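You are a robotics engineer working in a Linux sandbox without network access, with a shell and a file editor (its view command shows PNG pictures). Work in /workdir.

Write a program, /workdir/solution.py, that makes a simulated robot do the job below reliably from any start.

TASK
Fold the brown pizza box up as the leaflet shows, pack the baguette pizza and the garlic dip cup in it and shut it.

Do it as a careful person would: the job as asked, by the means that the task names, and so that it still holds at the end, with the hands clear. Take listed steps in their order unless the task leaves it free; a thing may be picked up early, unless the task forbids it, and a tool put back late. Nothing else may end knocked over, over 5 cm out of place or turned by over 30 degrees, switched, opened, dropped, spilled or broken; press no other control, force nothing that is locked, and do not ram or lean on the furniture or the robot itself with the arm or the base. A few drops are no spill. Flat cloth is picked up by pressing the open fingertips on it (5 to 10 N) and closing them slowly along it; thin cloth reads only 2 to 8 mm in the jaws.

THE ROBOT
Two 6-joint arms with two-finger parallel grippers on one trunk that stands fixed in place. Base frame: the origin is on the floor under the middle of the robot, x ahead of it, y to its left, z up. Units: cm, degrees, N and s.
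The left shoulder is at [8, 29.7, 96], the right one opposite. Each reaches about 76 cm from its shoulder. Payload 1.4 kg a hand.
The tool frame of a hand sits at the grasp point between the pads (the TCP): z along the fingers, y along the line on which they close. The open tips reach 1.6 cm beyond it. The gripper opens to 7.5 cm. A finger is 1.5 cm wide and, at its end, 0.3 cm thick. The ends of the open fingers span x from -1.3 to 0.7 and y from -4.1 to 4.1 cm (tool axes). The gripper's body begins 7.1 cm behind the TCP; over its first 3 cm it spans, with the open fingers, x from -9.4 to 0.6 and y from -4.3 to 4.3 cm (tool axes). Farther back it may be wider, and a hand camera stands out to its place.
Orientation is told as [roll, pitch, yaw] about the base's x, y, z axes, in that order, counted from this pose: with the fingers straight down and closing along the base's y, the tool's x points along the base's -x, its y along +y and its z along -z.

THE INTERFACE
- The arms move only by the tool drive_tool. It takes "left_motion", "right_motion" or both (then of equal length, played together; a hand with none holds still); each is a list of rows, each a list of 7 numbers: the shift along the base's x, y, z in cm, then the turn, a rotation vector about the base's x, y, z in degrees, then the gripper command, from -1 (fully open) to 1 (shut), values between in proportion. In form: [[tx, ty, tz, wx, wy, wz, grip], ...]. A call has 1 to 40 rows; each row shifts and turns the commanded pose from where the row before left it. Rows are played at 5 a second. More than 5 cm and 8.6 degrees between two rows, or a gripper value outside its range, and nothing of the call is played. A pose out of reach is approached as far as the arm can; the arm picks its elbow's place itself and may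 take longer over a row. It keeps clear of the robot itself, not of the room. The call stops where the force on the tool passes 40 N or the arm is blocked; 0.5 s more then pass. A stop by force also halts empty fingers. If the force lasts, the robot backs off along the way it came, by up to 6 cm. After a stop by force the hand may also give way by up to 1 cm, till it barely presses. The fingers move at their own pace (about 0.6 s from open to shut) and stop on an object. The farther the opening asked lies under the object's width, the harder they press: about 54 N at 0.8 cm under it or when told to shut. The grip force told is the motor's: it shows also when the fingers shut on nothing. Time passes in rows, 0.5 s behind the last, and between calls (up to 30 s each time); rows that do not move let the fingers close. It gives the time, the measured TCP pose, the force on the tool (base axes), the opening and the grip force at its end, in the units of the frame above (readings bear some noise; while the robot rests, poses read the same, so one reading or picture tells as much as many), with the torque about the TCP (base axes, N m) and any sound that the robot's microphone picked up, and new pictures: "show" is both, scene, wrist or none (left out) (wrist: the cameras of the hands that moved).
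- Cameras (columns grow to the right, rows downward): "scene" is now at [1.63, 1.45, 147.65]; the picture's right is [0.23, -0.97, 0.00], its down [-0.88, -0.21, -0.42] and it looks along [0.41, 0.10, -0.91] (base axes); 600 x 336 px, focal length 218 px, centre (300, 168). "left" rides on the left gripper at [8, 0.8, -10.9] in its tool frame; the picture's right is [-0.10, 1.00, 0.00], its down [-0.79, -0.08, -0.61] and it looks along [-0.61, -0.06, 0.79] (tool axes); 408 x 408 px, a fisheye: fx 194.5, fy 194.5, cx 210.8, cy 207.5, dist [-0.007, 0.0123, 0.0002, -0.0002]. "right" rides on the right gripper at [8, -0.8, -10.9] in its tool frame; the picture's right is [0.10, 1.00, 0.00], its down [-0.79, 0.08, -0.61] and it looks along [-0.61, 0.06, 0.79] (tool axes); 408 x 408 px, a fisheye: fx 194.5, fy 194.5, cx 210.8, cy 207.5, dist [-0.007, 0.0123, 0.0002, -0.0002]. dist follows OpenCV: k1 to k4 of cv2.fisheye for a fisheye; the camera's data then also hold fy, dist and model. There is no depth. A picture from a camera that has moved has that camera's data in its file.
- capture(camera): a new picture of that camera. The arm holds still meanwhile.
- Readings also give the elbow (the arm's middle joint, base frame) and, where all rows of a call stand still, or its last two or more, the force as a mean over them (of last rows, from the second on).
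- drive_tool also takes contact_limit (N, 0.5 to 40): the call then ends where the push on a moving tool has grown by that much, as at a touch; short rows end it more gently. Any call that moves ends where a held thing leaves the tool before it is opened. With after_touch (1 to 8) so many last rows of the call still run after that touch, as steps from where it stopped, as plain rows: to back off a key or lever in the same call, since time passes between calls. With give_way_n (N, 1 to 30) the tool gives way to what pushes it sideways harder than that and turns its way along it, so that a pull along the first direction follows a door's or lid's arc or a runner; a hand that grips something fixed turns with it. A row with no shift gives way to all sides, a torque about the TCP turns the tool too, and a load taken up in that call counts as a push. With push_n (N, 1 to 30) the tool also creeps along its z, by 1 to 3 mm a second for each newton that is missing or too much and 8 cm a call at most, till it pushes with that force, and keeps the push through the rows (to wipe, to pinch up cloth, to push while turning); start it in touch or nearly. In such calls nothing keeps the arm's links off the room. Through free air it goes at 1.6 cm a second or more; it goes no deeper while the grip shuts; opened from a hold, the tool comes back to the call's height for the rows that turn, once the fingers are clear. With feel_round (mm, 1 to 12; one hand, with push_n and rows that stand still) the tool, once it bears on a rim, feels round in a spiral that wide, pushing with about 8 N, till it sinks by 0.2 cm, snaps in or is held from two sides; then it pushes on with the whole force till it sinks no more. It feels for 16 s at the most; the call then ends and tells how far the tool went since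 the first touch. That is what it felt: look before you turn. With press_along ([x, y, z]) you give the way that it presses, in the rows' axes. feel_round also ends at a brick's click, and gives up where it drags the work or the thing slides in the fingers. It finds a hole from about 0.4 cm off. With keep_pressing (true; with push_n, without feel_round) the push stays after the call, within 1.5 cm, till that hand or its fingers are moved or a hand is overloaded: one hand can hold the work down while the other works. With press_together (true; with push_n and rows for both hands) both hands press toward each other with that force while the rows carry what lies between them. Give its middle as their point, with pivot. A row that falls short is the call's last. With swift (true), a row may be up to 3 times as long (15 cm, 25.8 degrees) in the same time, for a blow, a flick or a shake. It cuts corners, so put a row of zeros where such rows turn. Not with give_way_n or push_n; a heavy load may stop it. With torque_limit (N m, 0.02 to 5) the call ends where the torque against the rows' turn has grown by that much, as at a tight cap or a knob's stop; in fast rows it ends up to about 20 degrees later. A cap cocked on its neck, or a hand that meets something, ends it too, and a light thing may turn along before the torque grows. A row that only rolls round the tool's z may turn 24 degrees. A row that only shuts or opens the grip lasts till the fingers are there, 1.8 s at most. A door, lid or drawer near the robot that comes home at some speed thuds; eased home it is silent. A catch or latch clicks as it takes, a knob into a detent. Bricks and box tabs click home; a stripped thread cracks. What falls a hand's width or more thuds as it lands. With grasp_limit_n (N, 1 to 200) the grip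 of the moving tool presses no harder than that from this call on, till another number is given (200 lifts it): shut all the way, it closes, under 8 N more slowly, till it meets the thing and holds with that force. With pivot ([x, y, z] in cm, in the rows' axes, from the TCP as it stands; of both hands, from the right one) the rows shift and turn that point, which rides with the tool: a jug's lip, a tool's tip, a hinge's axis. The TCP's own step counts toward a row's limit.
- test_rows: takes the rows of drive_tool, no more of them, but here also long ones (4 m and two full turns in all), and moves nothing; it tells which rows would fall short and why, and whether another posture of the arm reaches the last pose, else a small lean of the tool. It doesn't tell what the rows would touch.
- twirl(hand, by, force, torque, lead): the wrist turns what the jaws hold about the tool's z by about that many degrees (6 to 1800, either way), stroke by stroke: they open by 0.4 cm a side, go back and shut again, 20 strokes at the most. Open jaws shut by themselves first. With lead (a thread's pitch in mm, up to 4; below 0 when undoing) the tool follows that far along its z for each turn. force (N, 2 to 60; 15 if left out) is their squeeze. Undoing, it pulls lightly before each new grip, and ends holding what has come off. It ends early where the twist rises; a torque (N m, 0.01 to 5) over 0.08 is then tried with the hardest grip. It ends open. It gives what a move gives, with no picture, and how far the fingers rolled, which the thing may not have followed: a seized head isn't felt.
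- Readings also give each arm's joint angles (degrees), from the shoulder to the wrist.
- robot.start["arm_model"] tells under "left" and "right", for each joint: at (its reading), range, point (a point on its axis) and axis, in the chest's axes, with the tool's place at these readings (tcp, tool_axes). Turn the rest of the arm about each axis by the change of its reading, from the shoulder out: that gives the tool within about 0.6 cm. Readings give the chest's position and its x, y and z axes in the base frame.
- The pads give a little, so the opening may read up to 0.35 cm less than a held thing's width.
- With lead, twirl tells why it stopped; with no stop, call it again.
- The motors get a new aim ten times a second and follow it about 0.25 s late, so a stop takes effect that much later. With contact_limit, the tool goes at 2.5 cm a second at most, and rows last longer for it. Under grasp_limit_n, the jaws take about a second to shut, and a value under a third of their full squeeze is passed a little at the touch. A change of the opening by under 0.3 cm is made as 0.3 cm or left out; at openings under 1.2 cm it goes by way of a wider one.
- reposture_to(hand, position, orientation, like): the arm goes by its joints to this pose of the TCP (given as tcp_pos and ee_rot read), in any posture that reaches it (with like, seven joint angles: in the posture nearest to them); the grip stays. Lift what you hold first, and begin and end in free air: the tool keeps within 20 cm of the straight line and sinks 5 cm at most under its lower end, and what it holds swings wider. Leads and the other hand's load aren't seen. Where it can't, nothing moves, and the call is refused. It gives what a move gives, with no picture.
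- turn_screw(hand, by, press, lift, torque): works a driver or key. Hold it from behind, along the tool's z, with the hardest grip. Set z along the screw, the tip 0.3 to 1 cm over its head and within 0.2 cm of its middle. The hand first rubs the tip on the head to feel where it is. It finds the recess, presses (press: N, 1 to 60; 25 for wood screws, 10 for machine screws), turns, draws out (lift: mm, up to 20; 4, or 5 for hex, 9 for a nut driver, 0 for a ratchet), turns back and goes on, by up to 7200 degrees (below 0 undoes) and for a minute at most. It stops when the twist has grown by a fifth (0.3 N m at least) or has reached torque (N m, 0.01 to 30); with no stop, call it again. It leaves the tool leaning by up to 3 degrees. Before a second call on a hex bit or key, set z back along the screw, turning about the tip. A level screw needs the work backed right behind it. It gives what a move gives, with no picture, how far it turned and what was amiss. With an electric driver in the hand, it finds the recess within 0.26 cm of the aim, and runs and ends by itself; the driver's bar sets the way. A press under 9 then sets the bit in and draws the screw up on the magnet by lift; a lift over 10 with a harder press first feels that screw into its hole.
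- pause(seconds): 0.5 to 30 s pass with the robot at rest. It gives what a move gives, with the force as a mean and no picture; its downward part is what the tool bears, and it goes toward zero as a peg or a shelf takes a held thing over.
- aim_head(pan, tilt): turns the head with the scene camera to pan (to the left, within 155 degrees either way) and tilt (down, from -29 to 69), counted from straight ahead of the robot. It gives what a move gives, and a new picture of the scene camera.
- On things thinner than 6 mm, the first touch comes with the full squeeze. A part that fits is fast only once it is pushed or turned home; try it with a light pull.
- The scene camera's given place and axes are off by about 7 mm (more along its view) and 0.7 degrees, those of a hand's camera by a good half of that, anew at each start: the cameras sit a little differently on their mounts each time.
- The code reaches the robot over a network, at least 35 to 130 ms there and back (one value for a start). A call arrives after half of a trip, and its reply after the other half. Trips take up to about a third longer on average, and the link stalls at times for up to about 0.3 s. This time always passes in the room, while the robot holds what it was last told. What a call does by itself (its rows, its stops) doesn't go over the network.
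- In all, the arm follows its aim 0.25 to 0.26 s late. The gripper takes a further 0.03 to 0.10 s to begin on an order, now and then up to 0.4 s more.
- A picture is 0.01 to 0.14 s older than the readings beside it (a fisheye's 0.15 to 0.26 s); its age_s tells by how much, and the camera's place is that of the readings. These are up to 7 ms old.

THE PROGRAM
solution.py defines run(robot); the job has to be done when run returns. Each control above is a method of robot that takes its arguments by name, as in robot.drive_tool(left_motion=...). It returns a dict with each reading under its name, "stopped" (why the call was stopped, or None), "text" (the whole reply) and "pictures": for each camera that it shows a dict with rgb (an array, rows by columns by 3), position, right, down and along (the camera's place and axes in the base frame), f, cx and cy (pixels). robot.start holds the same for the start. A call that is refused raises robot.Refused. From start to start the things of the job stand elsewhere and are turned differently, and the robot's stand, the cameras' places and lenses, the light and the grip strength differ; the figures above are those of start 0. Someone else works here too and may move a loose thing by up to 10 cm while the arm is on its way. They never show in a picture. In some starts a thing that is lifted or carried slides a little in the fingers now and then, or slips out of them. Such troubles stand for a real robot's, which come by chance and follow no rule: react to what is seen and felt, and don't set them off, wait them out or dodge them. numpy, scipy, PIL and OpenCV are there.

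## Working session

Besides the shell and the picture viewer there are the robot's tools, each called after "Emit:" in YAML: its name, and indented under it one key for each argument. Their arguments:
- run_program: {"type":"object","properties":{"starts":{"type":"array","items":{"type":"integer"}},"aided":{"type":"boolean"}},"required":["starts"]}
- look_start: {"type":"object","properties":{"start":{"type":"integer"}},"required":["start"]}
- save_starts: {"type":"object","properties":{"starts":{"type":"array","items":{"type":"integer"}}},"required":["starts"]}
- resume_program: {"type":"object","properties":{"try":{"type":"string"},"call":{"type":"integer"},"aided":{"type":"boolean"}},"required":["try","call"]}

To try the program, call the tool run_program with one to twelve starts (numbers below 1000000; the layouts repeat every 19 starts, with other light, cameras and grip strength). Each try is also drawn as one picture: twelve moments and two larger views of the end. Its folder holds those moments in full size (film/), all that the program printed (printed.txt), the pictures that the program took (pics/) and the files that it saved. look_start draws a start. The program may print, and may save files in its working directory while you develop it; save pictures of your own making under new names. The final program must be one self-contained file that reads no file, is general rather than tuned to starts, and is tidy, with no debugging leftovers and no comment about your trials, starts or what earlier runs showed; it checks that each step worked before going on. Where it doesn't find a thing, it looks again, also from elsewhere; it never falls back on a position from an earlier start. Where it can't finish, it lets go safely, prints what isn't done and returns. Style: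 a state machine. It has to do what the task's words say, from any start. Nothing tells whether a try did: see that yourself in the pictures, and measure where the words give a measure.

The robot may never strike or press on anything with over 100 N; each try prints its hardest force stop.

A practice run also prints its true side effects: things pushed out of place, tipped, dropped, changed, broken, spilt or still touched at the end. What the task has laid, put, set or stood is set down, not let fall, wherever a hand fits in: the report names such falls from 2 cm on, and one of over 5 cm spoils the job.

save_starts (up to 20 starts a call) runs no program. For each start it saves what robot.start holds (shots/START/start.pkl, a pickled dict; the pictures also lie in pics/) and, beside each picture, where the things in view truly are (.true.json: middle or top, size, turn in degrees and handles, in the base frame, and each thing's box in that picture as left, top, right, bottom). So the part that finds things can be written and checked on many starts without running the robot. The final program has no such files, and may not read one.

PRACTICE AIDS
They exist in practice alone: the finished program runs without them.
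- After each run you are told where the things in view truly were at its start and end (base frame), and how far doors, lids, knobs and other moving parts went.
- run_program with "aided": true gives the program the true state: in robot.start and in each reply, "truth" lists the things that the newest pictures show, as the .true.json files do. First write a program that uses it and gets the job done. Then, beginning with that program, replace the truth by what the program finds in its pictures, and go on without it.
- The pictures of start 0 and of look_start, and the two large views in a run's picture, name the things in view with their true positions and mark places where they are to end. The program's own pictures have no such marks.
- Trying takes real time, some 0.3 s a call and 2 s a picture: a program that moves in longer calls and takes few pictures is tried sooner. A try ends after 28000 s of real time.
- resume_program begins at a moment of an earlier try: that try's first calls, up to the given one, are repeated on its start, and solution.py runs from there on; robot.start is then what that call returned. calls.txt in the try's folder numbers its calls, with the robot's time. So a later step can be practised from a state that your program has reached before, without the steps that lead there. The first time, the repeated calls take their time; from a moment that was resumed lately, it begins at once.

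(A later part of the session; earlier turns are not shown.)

View /workdir/view/a.png

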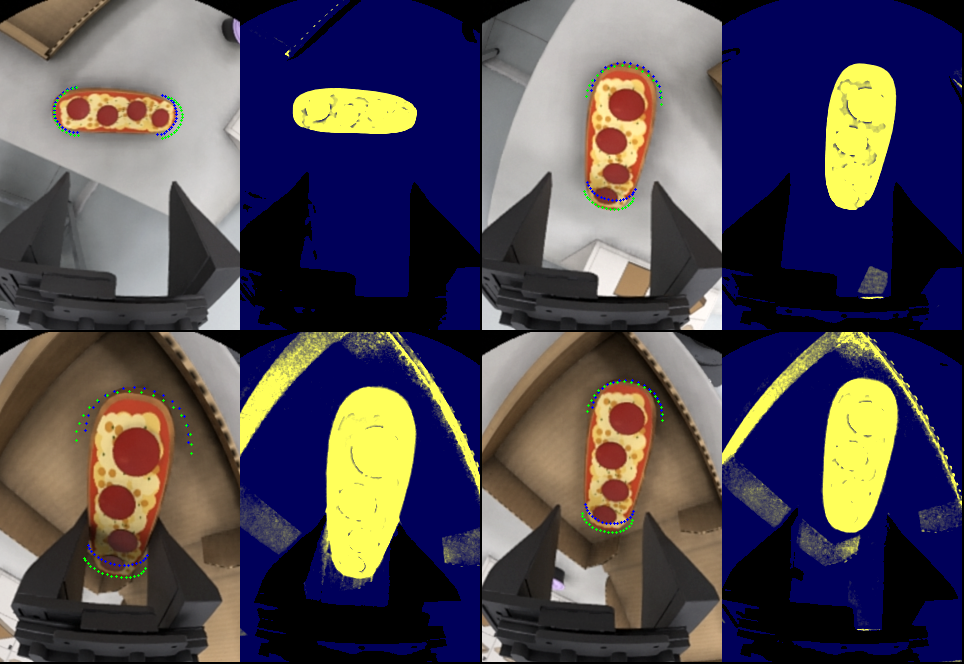

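```bash
cd /workdir && wc -l src/* && cat src/a_head* src/b_arm*
```

```text
    68 src/a_head.py
   224 src/b_arm.py
   136 src/c_box.py
   357 src/d_sight.py
   115 src/e_bench.py
   214 src/f_moves.py
   109 src/g_fold.py
    65 src/h_ears.py
    69 src/i_front.py
   107 src/j_lid.py
    49 src/k_food.py
    97 src/l_layout.py
   240 src/m_work.py
   259 src/n_folder.py
    86 src/p_job.py
  2195 total
"""Folds the pizza box, packs the baguette and the dip cup, and shuts the lid.

Lengths are in cm, angles in degrees, forces in N. A pose is a 4x4 matrix.
The box's frame: u across the box, v from the front wall to the lid, z up from the table.
"""
from collections import namedtuple

import cv2
import numpy as np
from scipy.ndimage import map_coordinates
from scipy.optimize import least_squares
from scipy.spatial.distance import cdist
from scipy.spatial.transform import Rotation

HANDS = ('left', 'right')
X, Y, Z = np.eye(3)


def turn(axis, degrees):
    axis = np.asarray(axis, float)
    x, y, z = axis / np.linalg.norm(axis)
    K = np.array([[0, -z, y], [z, 0, -x], [-y, x, 0]])
    return np.eye(3) + sin(degrees) * K + (1 - cos(degrees)) * K @ K


def sin(degrees):
    return np.sin(np.radians(degrees))


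def cos(degrees):
    return np.cos(np.radians(degrees))


def atan(y, x):
    return np.degrees(np.arctan2(y, x))


def unit(v):
    return v / (np.linalg.norm(v, axis=-1, keepdims=True) + 1e-12)


def cross(a, b):
    return np.array([a[1] * b[2] - a[2] * b[1], a[2] * b[0] - a[0] * b[2], a[0] * b[1] - a[1] * b[0]])


def frame(R, p):
    T = np.eye(4)
    T[:3, :3], T[:3, 3] = R, p
    return T


def inverse(T):
    return frame(T[:3, :3].T, -T[:3, :3].T @ T[:3, 3])


def place(T, points):
    return np.asarray(points, float) @ T[:3, :3].T + T[:3, 3]


def nudge(x):
    """The small move of a rotation vector x[:3] and a shift x[3:]."""
    return frame(Rotation.from_rotvec(x[:3], degrees=True).as_matrix(), x[3:6])


def step_between(A, B):
    """Shift and rotation vector, in the outer axes, that lead from pose A to pose B."""
    return np.r_[B[:3, 3] - A[:3, 3], Rotation.from_matrix(B[:3, :3] @ A[:3, :3].T).as_rotvec(degrees=True)]


# ---------------------------------------------------------------- the arms

SHOULDER = {'left': np.array([6., 30., 96.]), 'right': np.array([6., -30., 96.])}
UPPER, FORE, FORE_BEND, WRIST, HAND_LEN, HAND_OFF = 26.4, 25.22, 13.76, 7.4, 16.62, 4.41
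JOINT_STIFFNESS = np.radians([80., 80, 80, 10, 10, 10])  # N m per degree
TIP, OPEN = 1.6, 7.5
FINGERS_DOWN = np.diag([-1., 1, -1])
CAMERA_AT = np.array([8., 0, -10.9])
Links = namedtuple('Links', 'tool axes points')


def joints_of(hand, T):
    """The six joint angles for a tool pose; out of reach, the arm is stretched."""
    R = T[:3, :3]
    W = T[:3, 3] - R @ [HAND_OFF, 0, HAND_LEN] - SHOULDER[hand]
    q1 = atan(W[1], W[0])
    out, side = np.array([cos(q1), sin(q1), 0]), np.array([-sin(q1), cos(q1), 0])
    across = R[:, 2] @ side
    d = unit(R[:, 2] - across * side)
    k = cross(d, side)
    J = W - WRIST * d - 2 * out
    span = np.hypot(J @ out, J[2])
    bend = np.degrees(np.arccos(np.clip((span ** 2 - UPPER ** 2 - FORE ** 2) / (2 * UPPER * FORE), -1, 1)))
    q2 = atan(J @ out, J[2]) - atan(FORE * sin(bend), UPPER + FORE * cos(bend))
    q3 = bend + FORE_BEND
    q4 = 180 - atan(d @ out, -d[2]) - q2 - q3
    q5 = np.degrees(np.arcsin(np.clip(across, -1, 1)))
    q6 = atan(R[:, 1] @ k, -R[:, 0] @ k)
    return np.array([q1, q2, q3, q4, q5, q6])


def leeway(q):
    """The least margin to a joint's limit or to the stretched elbow."""
    return min(q[2] - FORE_BEND - 8, 175 - q[2], 88 - abs(q[3]), 88 - abs(q[4]), 118 - abs(q[5]))


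def links_of(hand, q):
    """The tool pose and the joints' axes at these joint angles."""
    out, side = np.array([cos(q[0]), sin(q[0]), 0]), np.array([-sin(q[0]), cos(q[0]), 0])
    fore, pitch = q[1] + q[2] - FORE_BEND, 180 - q[1] - q[2] - q[3]
    S = SHOULDER[hand] + 2 * out
    E = S + UPPER * (sin(q[1]) * out + cos(q[1]) * Z)
    J = E + FORE * (sin(fore) * out + cos(fore) * Z)
    d = sin(pitch) * out - cos(pitch) * Z
    W, k = J + WRIST * d, cross(d, side)
    z = cos(q[4]) * d + sin(q[4]) * side
    x = -cos(q[5]) * k + sin(q[5]) * cross(k, z)
    tool = frame(np.array([x, cross(z, x), z]).T, W + HAND_OFF * x + HAND_LEN * z)
    return Links(tool, np.array([Z, side, side, side, k, z]), np.array([SHOULDER[hand], S, E, J, W, W]))


def torques(links, force, at):
    return (np.cross(at - links.points, force) * links.axes).sum(1) / 100


def weight_torques(links):
    _, S, E, J, W, _ = links.points
    total = np.zeros(6)
    for weight, at, carried_by in ((10, place(links.tool, [-3.5, 0, -12]), 6), (4, W, 4),
                                   (10, (E + 2 * J) / 3, 3), (15, (S + 2 * E) / 3, 2)):
        total[:carried_by] += torques(links, -weight * Z, at)[:carried_by]
    return total


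class Arm:
    """Relates where the tool is read to where it truly is.

    The errors are six joint offsets, the mount's tilt (2) and shift (3), the give of the elbow and of the
    wrist under load, the turn (3) and shift (3) of the camera, and six offsets that hold only near one posture.
    """
    USUAL = np.r_[np.zeros(11), .2, .45, np.zeros(12)]
    SPREAD = np.r_[1, 1.5, 1.5, 3, 2, 2, 1, 1, 1, .7, .5, .15, .25, .35, .35, .35, .25, .25, .45, .15, .15, .2, .4, .4, .4]
    CAMERA, PASSING = slice(13, 19), slice(19, 25)

    def __init__(self, hand):
        self.hand = hand
        self.errors = self.USUAL.copy()

    def _mount(self, errors):
        S = SHOULDER[self.hand]
        return frame(np.eye(3), S) @ nudge(np.r_[errors[6:8], 0, errors[8:11]]) @ frame(np.eye(3), -S)

    @staticmethod
    def _give(errors):
        return np.array([0, 0, errors[11], errors[12], errors[12], errors[12]])

    def true_pose(self, read, load=0., errors=None):
        errors = self.errors if errors is None else errors
        q = joints_of(self.hand, read)
        links = links_of(self.hand, q)
        bent = links_of(self.hand, q + errors[:6] + errors[self.PASSING] + self._give(errors) * (weight_torques(links) + load)).tool
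        return self._mount(errors) @ bent @ inverse(links.tool) @ read

    def command(self, T, force=None, at=None):
        """Joint angles to ask for so that the tool is truly at T and exerts `force` at the point `at`."""
        back = inverse(self._mount(self.errors))
        q = joints_of(self.hand, back @ T)
        links, give = links_of(self.hand, q), self._give(self.errors)
        q = q - self.errors[:6] - self.errors[self.PASSING] - give * weight_torques(links)
        if force is not None:
            q = q + torques(links, force, place(back, at)) * (1 / JOINT_STIFFNESS + give)
        return q


def hand_balls(width):
    """Spheres (x, y, z, radius) in the tool's frame that cover the gripper and its camera."""
    balls = [(x, y, -7.8, 1.3) for x in (-8.2, -5.7, -3.1, -.5) for y in (-3.2, -1.1, 1.1, 3.2)]
    balls += [(-4.4, 0, z, 3.2) for z in (-10.5, -13, -15.5)]
    balls += [(x, 0, -12, .9) for x in (0, 1.5, 3, 4.5, 6)] + [(8.6, 0, -11.8, 2.2)]
    finger = ((-.7, 1.1, -5.8, 1.4), (-3, 1.1, -5.8, 1.4), (-5.3, 1.1, -5.8, 1.4), (-7.8, 1.1, -6.2, 1.5),
              (-.4, .8, -3.4, 1), (-2.2, .8, -3.4, 1), (-4, .7, -3.6, .9), (-.2, .5, -1.6, .7),
              (-1.4, .5, -1.6, .7), (-2.5, .5, -1.9, .6), (0, .3, -.2, .5), (-1.2, .3, -.2, .5))
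    balls += [(x, s * (width / 2 + y), z, r) for s in (-1, 1) for x, y, z, r in finger]
    return np.array(balls)


def arm_balls(hand, q, width):
    """Spheres over the hand and wrist, and spheres over the upper arm and forearm."""
    links = links_of(hand, q)
    _, S, E, J, W, _ = links.points
    side, k = links.axes[1], links.axes[4]
    balls = hand_balls(width)
    wrist = [[*(J + 1.5 * side), 4], [*(J - 1.5 * side), 4], [*(W + 3.5 * k), 3.8], [*(W + 8 * k), 4.2], [*W, 3.6]]
    knee = E + 6 * (sin(q[1] + q[2] - 90) * cross(side, Z) + cos(q[1] + q[2] - 90) * Z)
    t = np.linspace(0, 1, 6)[:, None]
    return (np.vstack([np.c_[place(links.tool, balls[:, :3]), balls[:, 3]], wrist]),
            np.vstack([np.c_[S + t * (E - S), 4.5 + 1.5 * t], np.c_[knee + t * (J - knee), 5.2 - 1.4 * t]]))


def trunk_gap(balls):
    """Clearance from the robot's own platform and mast."""
    platform = np.hypot(np.maximum(balls[:, 0] - 16.5, 0), np.maximum(balls[:, 2] - 89, 0))
    mast = np.hypot(balls[:, 0], balls[:, 1]) - 13
    return (np.minimum(platform, mast) - balls[:, 3]).min()


def gap(A, B):
    return (cdist(A[:, :3], B[:, :3]) - A[:, None, 3] - B[None, :, 3]).min(initial=99.)


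Goal = namedtuple('Goal', 'pose width force at', defaults=[None] * 4)


class Body:
    """Drives the two arms to true poses and keeps the newest readings."""

    def __init__(self, robot):
        self.robot, self.reading = robot, robot.start
        self.arms = {hand: Arm(hand) for hand in HANDS}
        self.aim = {hand: self.read_pose(hand) for hand in HANDS}
        self.opening = {hand: min(self.width(hand), OPEN) for hand in HANDS}
        self.clicks = 0

    def read_pose(self, hand):
        R = Rotation.from_euler('xyz', self.reading[hand + '_ee_rot'], degrees=True).as_matrix()
        return frame(R @ FINGERS_DOWN, self.reading[hand + '_tcp_pos'])

    def load(self, hand):
        return (joints_of(hand, self.read_pose(hand)) - joints_of(hand, self.aim[hand])) * JOINT_STIFFNESS

    def pose(self, hand):
        return self.arms[hand].true_pose(self.read_pose(hand), self.load(hand))

    def joints(self, hand):
        return joints_of(hand, self.pose(hand))

    def balls(self, hand):
        return np.vstack(arm_balls(hand, self.joints(hand), self.width(hand)))

    def width(self, hand):
        return self.reading[hand + '_gripper_width']

    def squeeze(self, hand):
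        return self.reading[hand + '_grasp_force']

    def force(self, hand):
        return np.array(self.reading[hand + '_force'])

    def _row(self, hand, step):
        return [*map(float, step), float(np.clip(1 - 2 * self.opening[hand] / OPEN, -1, 1))]

    def _rows(self, hand, goals, speed, spin):
        rows = []
        for goal in goals:
            target = self.aim[hand]
            if goal.pose is not None:
                target = links_of(hand, self.arms[hand].command(goal.pose, goal.force, goal.at)).tool
            step = step_between(self.aim[hand], target)
            n = int(max(np.linalg.norm(step[:3]) / speed, np.linalg.norm(step[3:]) / spin)) + 1
            self.aim[hand] = target
            if goal.width is not None:
                self.opening[hand] = goal.width
            rows += [self._row(hand, step / n)] * n
        return rows

    def play(self, rows, wait=0, **options):
        """Plays rows for one or both hands; tells whether all were played."""
        n = max(map(len, rows.values())) + wait
        rows = {hand: r + [self._row(hand, np.zeros(6))] * (n - len(r)) for hand, r in rows.items()}
        for first in range(0, n, 40):
            motions = {hand + '_motion': r[first:first + 40] for hand, r in rows.items()}
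            self.reading = self.robot.drive_tool(**motions, **options)
            self.clicks += sum(line.count('click') for line in self.reading['text'].split('\n') if line.startswith('heard'))
            short = [h for h in rows if self.reading['stopped'] or h + ' hand out of reach' in self.reading['text']]
            for hand in short:
                self.aim[hand] = self.read_pose(hand)
            if short:
                return False
        return True

    def strayed(self, hand):
        """In free air: tells whether the tool rests off its aim, and then counts on from where it is."""
        off = step_between(self.aim[hand], self.read_pose(hand))
        if np.linalg.norm(off[:3]) < .7 and np.linalg.norm(off[3:]) < 2.2:
            return False
        self.aim[hand] = self.read_pose(hand)
        return True

    def move(self, hand, *goals, speed=2., spin=7., **options):
        return self.play({hand: self._rows(hand, goals, speed, spin)}, **options)

    def aim_head(self, pan, tilt):
        self.reading = self.robot.aim_head(pan=pan, tilt=tilt)
```

```bash
cd /workdir && cat src/c_box* src/f_moves*
```

```text
# ---------------------------------------------------------------- the box and the bench

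CARD = .3
NOTHING = np.zeros((0, 4))
Panel = namedtuple('Panel', 'parent crease axis outline')


def _mirrored(points):
    return [(-u, v) for u, v in points[::-1]]


def _whole(half):
    return half + _mirrored(half)


def _cut_pattern():
    """Each panel with its parent, a point on its crease, the axis of its fold and its outline in the flat blank."""
    panels = {
        'base': Panel(None, None, None, _whole([(9.05, -9.55), (9.05, 9.55)])),
        'front': Panel('base', (0, -9.55), (-1, 0), _whole([(9.05, -13.87), (9.05, -9.55)])),
        'top': Panel('front', (0, -13.87), (-1, 0), _whole([(8.7, -14.55), (8.7, -13.87)])),
        'inner': Panel('top', (0, -14.55), (-1, 0), _whole(
            [(3.3, -18.53), (3.6, -18.83), (6.4, -18.83), (6.7, -18.53), (8.4, -18.53), (8.7, -14.55)])),
        'back': Panel('base', (0, 9.55), (1, 0), _whole([(9.05, 9.55), (9.05, 13.87)])),
        'lid': Panel('back', (0, 13.87), (1, 0), _whole([(8.58, 13.87), (8.58, 32.)])),
        'flap': Panel('lid', (0, 32.), (1, 0), _whole([(7.95, 32.), (6.85, 35.35)]))}
    for s, tag in ((1, '+'), (-1, '-')):
        put = list if s > 0 else _mirrored
        panels['side' + tag] = Panel('base', (9.05 * s, 0), (0, -s), put(
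            [(9.05, -9.22), (13.35, -9.22), (13.35, 9.22), (9.05, 9.22)]))
        panels['fear' + tag] = Panel('side' + tag, (0, -9.22), (-1, 0), put(
            [(9.33, -14.67), (12.1, -14.67), (13.08, -12.7), (13.08, -9.22), (9.33, -9.22)]))
        panels['bear' + tag] = Panel('side' + tag, (0, 9.22), (1, 0), put(
            [(9.33, 9.22), (13.08, 9.22), (13.08, 12.2), (12.1, 14.09), (9.33, 14.09)]))
        panels['wing' + tag] = Panel('lid', (8.58 * s, 0), (0, -s), put(
            [(8.58, 14.4), (9.8, 15.05), (10.8, 16.2), (11.93, 18.25), (11.93, 29.85), (8.58, 31.2)]))
    return panels


PANELS = _cut_pattern()
HINGES = [name for name in PANELS if name != 'base']
EARS = ('fear+', 'fear-', 'bear+', 'bear-')
FRONT = ('front', 'top', 'inner', 'fear+', 'fear-')
LID = ('back', 'lid', 'flap', 'wing+', 'wing-')


def panel_frames(angles):
    """For each panel the move from the flat blank to its folded place, in the box's frame."""
    frames = {'base': np.eye(4)}
    for name in HINGES:
        panel = PANELS[name]
        R, at = turn([*panel.axis, 0], angles[name]), np.array([*panel.crease, CARD / 2])
        frames[name] = frames[panel.parent] @ frame(R, at - R @ at)
    return frames


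def _along_rim(outline, pitch, margin):
    """Points along a panel's outline, each with the outward direction."""
    rim = np.array(outline, float)
    for a, b in zip(rim, np.roll(rim, -1, 0)):
        length, along = np.linalg.norm(b - a), unit(b - a)
        outward = np.array([along[1], -along[0]])
        outward *= -1 if cv2.pointPolygonTest(np.float32(rim), tuple((a + b) / 2 + .05 * outward), False) > 0 else 1
        for t in np.arange(margin, length - margin, pitch):
            yield a + t * along, outward


def _scatter(outline, pitch=1.2):
    """Points over a panel's mid-plane and along its rim."""
    points = [point for point, _ in _along_rim(outline, pitch, 0)]
    (u0, v0), (u1, v1) = np.min(outline, 0), np.max(outline, 0)
    points += [(u, v) for u in np.arange(u0, u1, pitch) for v in np.arange(v0, v1, pitch)
               if cv2.pointPolygonTest(np.float32(outline), (u, v), True) > .4]
    return np.c_[points, np.full(len(points), CARD / 2)]


def _panel_map():
    """The flat blank drawn at 20 cells a cm; each cell holds its panel's number."""
    cells = np.full((1600, 1600), -1, np.int32)
    for k, panel in enumerate(PANELS.values()):
        cv2.fillPoly(cells, [np.int32(np.round(np.array(panel.outline) * 20 + 800))], k)
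    return cells


SCATTER = {name: _scatter(panel.outline) for name, panel in PANELS.items()}
PANEL_MAP = _panel_map()


def panel_at(points):
    cells = np.clip(np.round(points[..., :2] * 20 + 800), 0, 1599).astype(int)
    return PANEL_MAP[cells[..., 1], cells[..., 0]]


class Scene:
    """What is known of the bench and the things on it."""

    def __init__(self):
        self.table = 74.
        self.box = None
        self.angles = dict.fromkeys(HINGES, 0.)
        self.front_edge = self.right_edge = None
        self.clutter = NOTHING
        self.food = {}

    def opened(self):
        """How far the back wall and the lid are bent together; shut, it is 180."""
        return self.angles['back'] + self.angles['lid']

    def box_points(self, without=()):
        frames = panel_frames(self.angles)
        return np.vstack([place(frames[name], SCATTER[name]) for name in PANELS if name not in without])

    def box_balls(self, without=()):
        """Spheres over the parts of the box that stand off the table."""
        points = self.box_points(without)
        points = points[points[:, 2] > .7]
        return np.c_[place(self.box, points), np.full(len(points), CARD / 2)]

    def lid_balls(self, *openings):
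        """Spheres over the lid as it stands when opened by each of these angles."""
        points = np.vstack([place(frames[name], SCATTER[name][::2]) for opened in openings for name in LID[1:]
                            for frames in [panel_frames({**self.angles, 'back': min(opened, 90), 'lid': max(opened - 90, 0)})]])
        return np.c_[place(self.box, points), np.full(len(points), .3)]

    def food_balls(self, without=()):
        return np.vstack([NOTHING] + [np.c_[place(pose, FOOD[name].balls[:, :3]), FOOD[name].balls[:, 3]]
                                      for name, pose in self.food.items() if name not in without])

    def obstacles(self, without=()):
        return np.vstack([self.box_balls(without), self.food_balls(without), self.clutter])


Food = namedtuple('Food', 'length width height grip coloured balls')
FOOD = {'baguette': Food(15., 5.2, 2.6, 4.3, (.5, 2.3), np.array([(x, y, 1.3, 1.5) for x in np.linspace(-6, 6, 9) for y in (-1.2, 1.2)])),
        'cup': Food(5.4, 5.4, 2.9, 4.8, (2.8, 2.9), np.array([(1.4 * cos(a), 1.4 * sin(a), 1.8, 1.5) for a in range(0, 360, 60)]))}


# ---------------------------------------------------------------- moving about

class Setback(Exception):
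    """A step did not go as planned; the state machine looks again and retries."""


Option = namedtuple('Option', 'hand move cost')  # a move starts from hover(); outline() has goals that stand for all of it


def other(hand):
    return HANDS[hand == 'left']


def grip_axes(closing, lean=0., roll=0., flip=1):
    """Tool axes with the fingers down and closing along the level direction `closing`.

    The hand then rolls about that direction and leans towards it; `flip` picks the camera's side.
    """
    along = unit(np.asarray(closing, float))
    aside = cross(Z, along)
    return turn(aside, lean) @ turn(along, roll) @ np.array([flip * aside, flip * along, -Z]).T


def lifted(pose, height):
    return frame(pose[:3, :3], pose[:3, 3] + height * Z)


def between(A, B, t):
    step = t * step_between(A, B)
    return frame(Rotation.from_rotvec(step[3:], degrees=True).as_matrix() @ A[:3, :3], A[:3, 3] + step[:3])


def apart(A, B):
    """Distance and angle between two poses."""
    step = step_between(A, B)
    return np.linalg.norm(step[:3]), np.linalg.norm(step[3:])


def swept(option):
    """Spheres over all that the arm takes up during a move."""
    return np.vstack([np.vstack(arm_balls(option.hand, joints_of(option.hand, goal.pose), goal.width))
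                      for goal in option.move.outline()])


class Viewpoint:
    """The open hand's camera looks along `sight` at a target, just beyond the fingertips."""

    def __init__(self, target, distance, sight, yaw):
        R = turn(cross(-Z, sight) + 1e-6 * X, np.degrees(np.arccos(-sight[2]))) @ turn(Z, yaw) @ FINGERS_DOWN @ turn(Y, 10)
        self.pose = frame(R, target - distance * sight - R @ CAMERA_AT)

    def outline(self):
        return [Goal(self.pose, OPEN)]


class Mover:
    """Judges poses and takes a hand through free air."""
    PARKED = {'left': np.array([50., -10, 100, 70, 0, 0]), 'right': np.array([-50., -10, 100, 70, 0, 0])}
    PACE = np.array([3, 3, 4, 6, 6, 8])  # joint steps of a route

    def __init__(self, body, scene):
        self.body, self.scene = body, scene
        self.busy = set()

    def clearance(self, hand, q, width, obstacles):
        """Free space round the arm; the fingers may come down to the table."""
        hand_part, arm_part = arm_balls(hand, q, width)
        balls = np.vstack([hand_part, arm_part])
        bulky = balls[balls[:, 3] > 1]
        return min(gap(balls, obstacles), trunk_gap(hand_part) + 1, (bulky[:, 2] - bulky[:, 3]).min() - self.scene.table)

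    def ease(self, hand, goals, obstacles, enough=-np.inf, snug=NOTHING):
        """How well the arm can do these goals: above 0 it can, and 1 is with room to spare.

        The fingers may come close to what is `snug`.
        """
        arm, worst = self.body.arms[hand], 1.
        for goal in goals:
            free = arm.command(goal.pose)
            loaded = free if goal.force is None else arm.command(goal.pose, goal.force, goal.at)
            worst = min(worst, (leeway(free) - 1) / 12, (leeway(loaded) - 1) / 12, (23 - abs(loaded - free).max()) / 3)
            if worst > enough:
                q = joints_of(hand, goal.pose)
                worst = min(worst, (self.clearance(hand, q, goal.width, obstacles) - .3) / 1.5,
                            4 * gap(arm_balls(hand, q, goal.width)[0], snug))
            if worst <= enough:
                break
        return worst

    def choose(self, options, obstacles, snug=NOTHING, least=0.):
        """The option with the most ease less its cost, or None where none can be done."""
        best, best_score = None, -np.inf
        taken = np.vstack([obstacles] + [self.body.balls(hand) + [0, 0, 0, 1] for hand in self.busy])
        for option in sorted(options, key=lambda option: option.cost):
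            if 1 - option.cost <= best_score:
                break
            ease = self.ease(option.hand, option.move.outline(), taken, max(best_score + option.cost, least), snug)
            if ease > least and ease - option.cost > best_score:
                best, best_score = option, ease - option.cost
        return best

    def way(self, hand, pose):
        """How many steps the arm is from a pose."""
        return abs((joints_of(hand, pose) - joints_of(hand, self.body.aim[hand])) / self.PACE).max()

    def _route(self, hand, start, end, width, obstacles):
        """Joint angles from start to end, over the lowest arch that is clear."""
        ends = min(self.clearance(hand, q, width, obstacles) for q in (start, end))
        lowest = min(links_of(hand, q).tool[2, 3] for q in (start, end))
        for rise, back in ((0, 0), (3, 0), (6, 0), (10, 0), (10, 8), (15, 0), (20, 0), (20, 12), (26, 6)):
            corners = [start]
            for q in (start, end) if rise else ():
                high = joints_of(hand, frame(np.eye(3), rise * Z - back * X) @ links_of(hand, q).tool)
                high[2], high[3] = max(high[2], FORE_BEND + 12), np.clip(high[3], -85, 85)
                corners.append(high)
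            corners.append(end)
            route = [a + (b - a) * t for a, b in zip(corners, corners[1:])
                     for t in np.linspace(0, 1, int((abs(b - a) / self.PACE).max()) + 2)[1:]]
            if all(links_of(hand, q).tool[2, 3] >= min(lowest - .3, self.scene.table + 6)
                   and self.clearance(hand, q, width, obstacles) >= min(ends - .3, 2) for q in route):
                return route
        return None

    def travel(self, hand, pose, width=None, may_shoo=True):
        """Takes the hand through free air to a pose, moving the other arm aside if it is idle and in the way."""
        body, end = self.body, joints_of(hand, pose)
        may_shoo = may_shoo and other(hand) not in self.busy
        for _ in range(4):
            obstacles = np.vstack([self.scene.obstacles(), body.balls(other(hand))])
            span = max(body.width(hand), width or 0)
            route = None
            if gap(np.vstack(arm_balls(hand, end, span)), body.balls(other(hand))) > (5 if may_shoo else .3):
                route = self._route(hand, body.joints(hand), end, span, obstacles)
            if route is None and may_shoo:
                self.park(other(hand))
                may_shoo = False
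                continue
            if route is None:
                raise Setback('no free way for the %s hand' % hand)
            goals = [Goal(links_of(hand, q).tool, width) for q in route]
            if body.move(hand, *goals, speed=4.5, spin=8.4, wait=2) and not body.strayed(hand):
                return
        raise Setback('the %s hand does not get to its place' % hand)

    def make_way(self, option):
        """Parks the other arm if it is idle and near to what this move takes up."""
        idle = other(option.hand)
        if idle not in self.busy and gap(swept(option), self.body.balls(idle)) < 5:
            self.park(idle)

    def park(self, hand):
        pose = links_of(hand, self.PARKED[hand]).tool
        if self.way(hand, pose) > 2:
            self.travel(hand, pose, may_shoo=False)


# ---------------------------------------------------------------- holding and sliding the box

def tip_goal(R, tip, force=None, width=0.):
    return Goal(frame(R, tip - TIP * R[:, 2]), width, force, tip)


class Press:
    """Shut fingertips bear on a point with a force."""

    def __init__(self, R, point, force):
        self.R, self.point, self.force = R, point, force

    def hover(self):
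        return tip_goal(self.R, self.point + 6 * Z)

    def landing(self):
        return [tip_goal(self.R, self.point + Z), tip_goal(self.R, self.point), tip_goal(self.R, self.point, self.force)]

    def leaving(self):
        return [tip_goal(self.R, self.point), self.hover()]

    def outline(self):
        return [self.hover(), self.landing()[-1]]


class Slide:
    """Both open fingertips press on the box's floor and draw it over the table."""
    PRESS, DRAG = 17., .33

    def __init__(self, start, end, spot, yaw, roll):
        self.grip = frame(grip_axes(turn(Z, yaw) @ Y, 0, roll), [*spot, CARD])
        lag = np.clip(step_between(start, end)[5], -3, 3)
        self.start, self.end = start @ self.grip, end @ self.grip @ frame(turn(self.grip[2, :3], lag), 0 * Z)

    def goal(self, t, press=0., drag=0., lift=0.):
        tips = lifted(between(self.start, self.end, t), lift)
        way = self.end[:3, 3] - self.start[:3, 3]
        return tip_goal(tips[:3, :3], tips[:3, 3], press * (drag * way / max(np.linalg.norm(way), 1) - Z), OPEN)

    def box_at(self, t):
        return between(self.start, self.end, t) @ inverse(self.grip)

    def hover(self):
        return self.goal(0, lift=6.5)

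    def landing(self):
        return [self.goal(0, lift=1), self.goal(0), self.goal(0, self.PRESS)]

    def drawing(self):
        return [self.goal(t, self.PRESS, self.DRAG) for t in np.linspace(0, 1, 9)]

    def leaving(self):
        return [self.goal(1, self.PRESS / 2), self.goal(1), self.goal(1, lift=6.5)]

    def outline(self):
        return [self.hover(), *self.drawing()[::4], self.leaving()[-1]]
```

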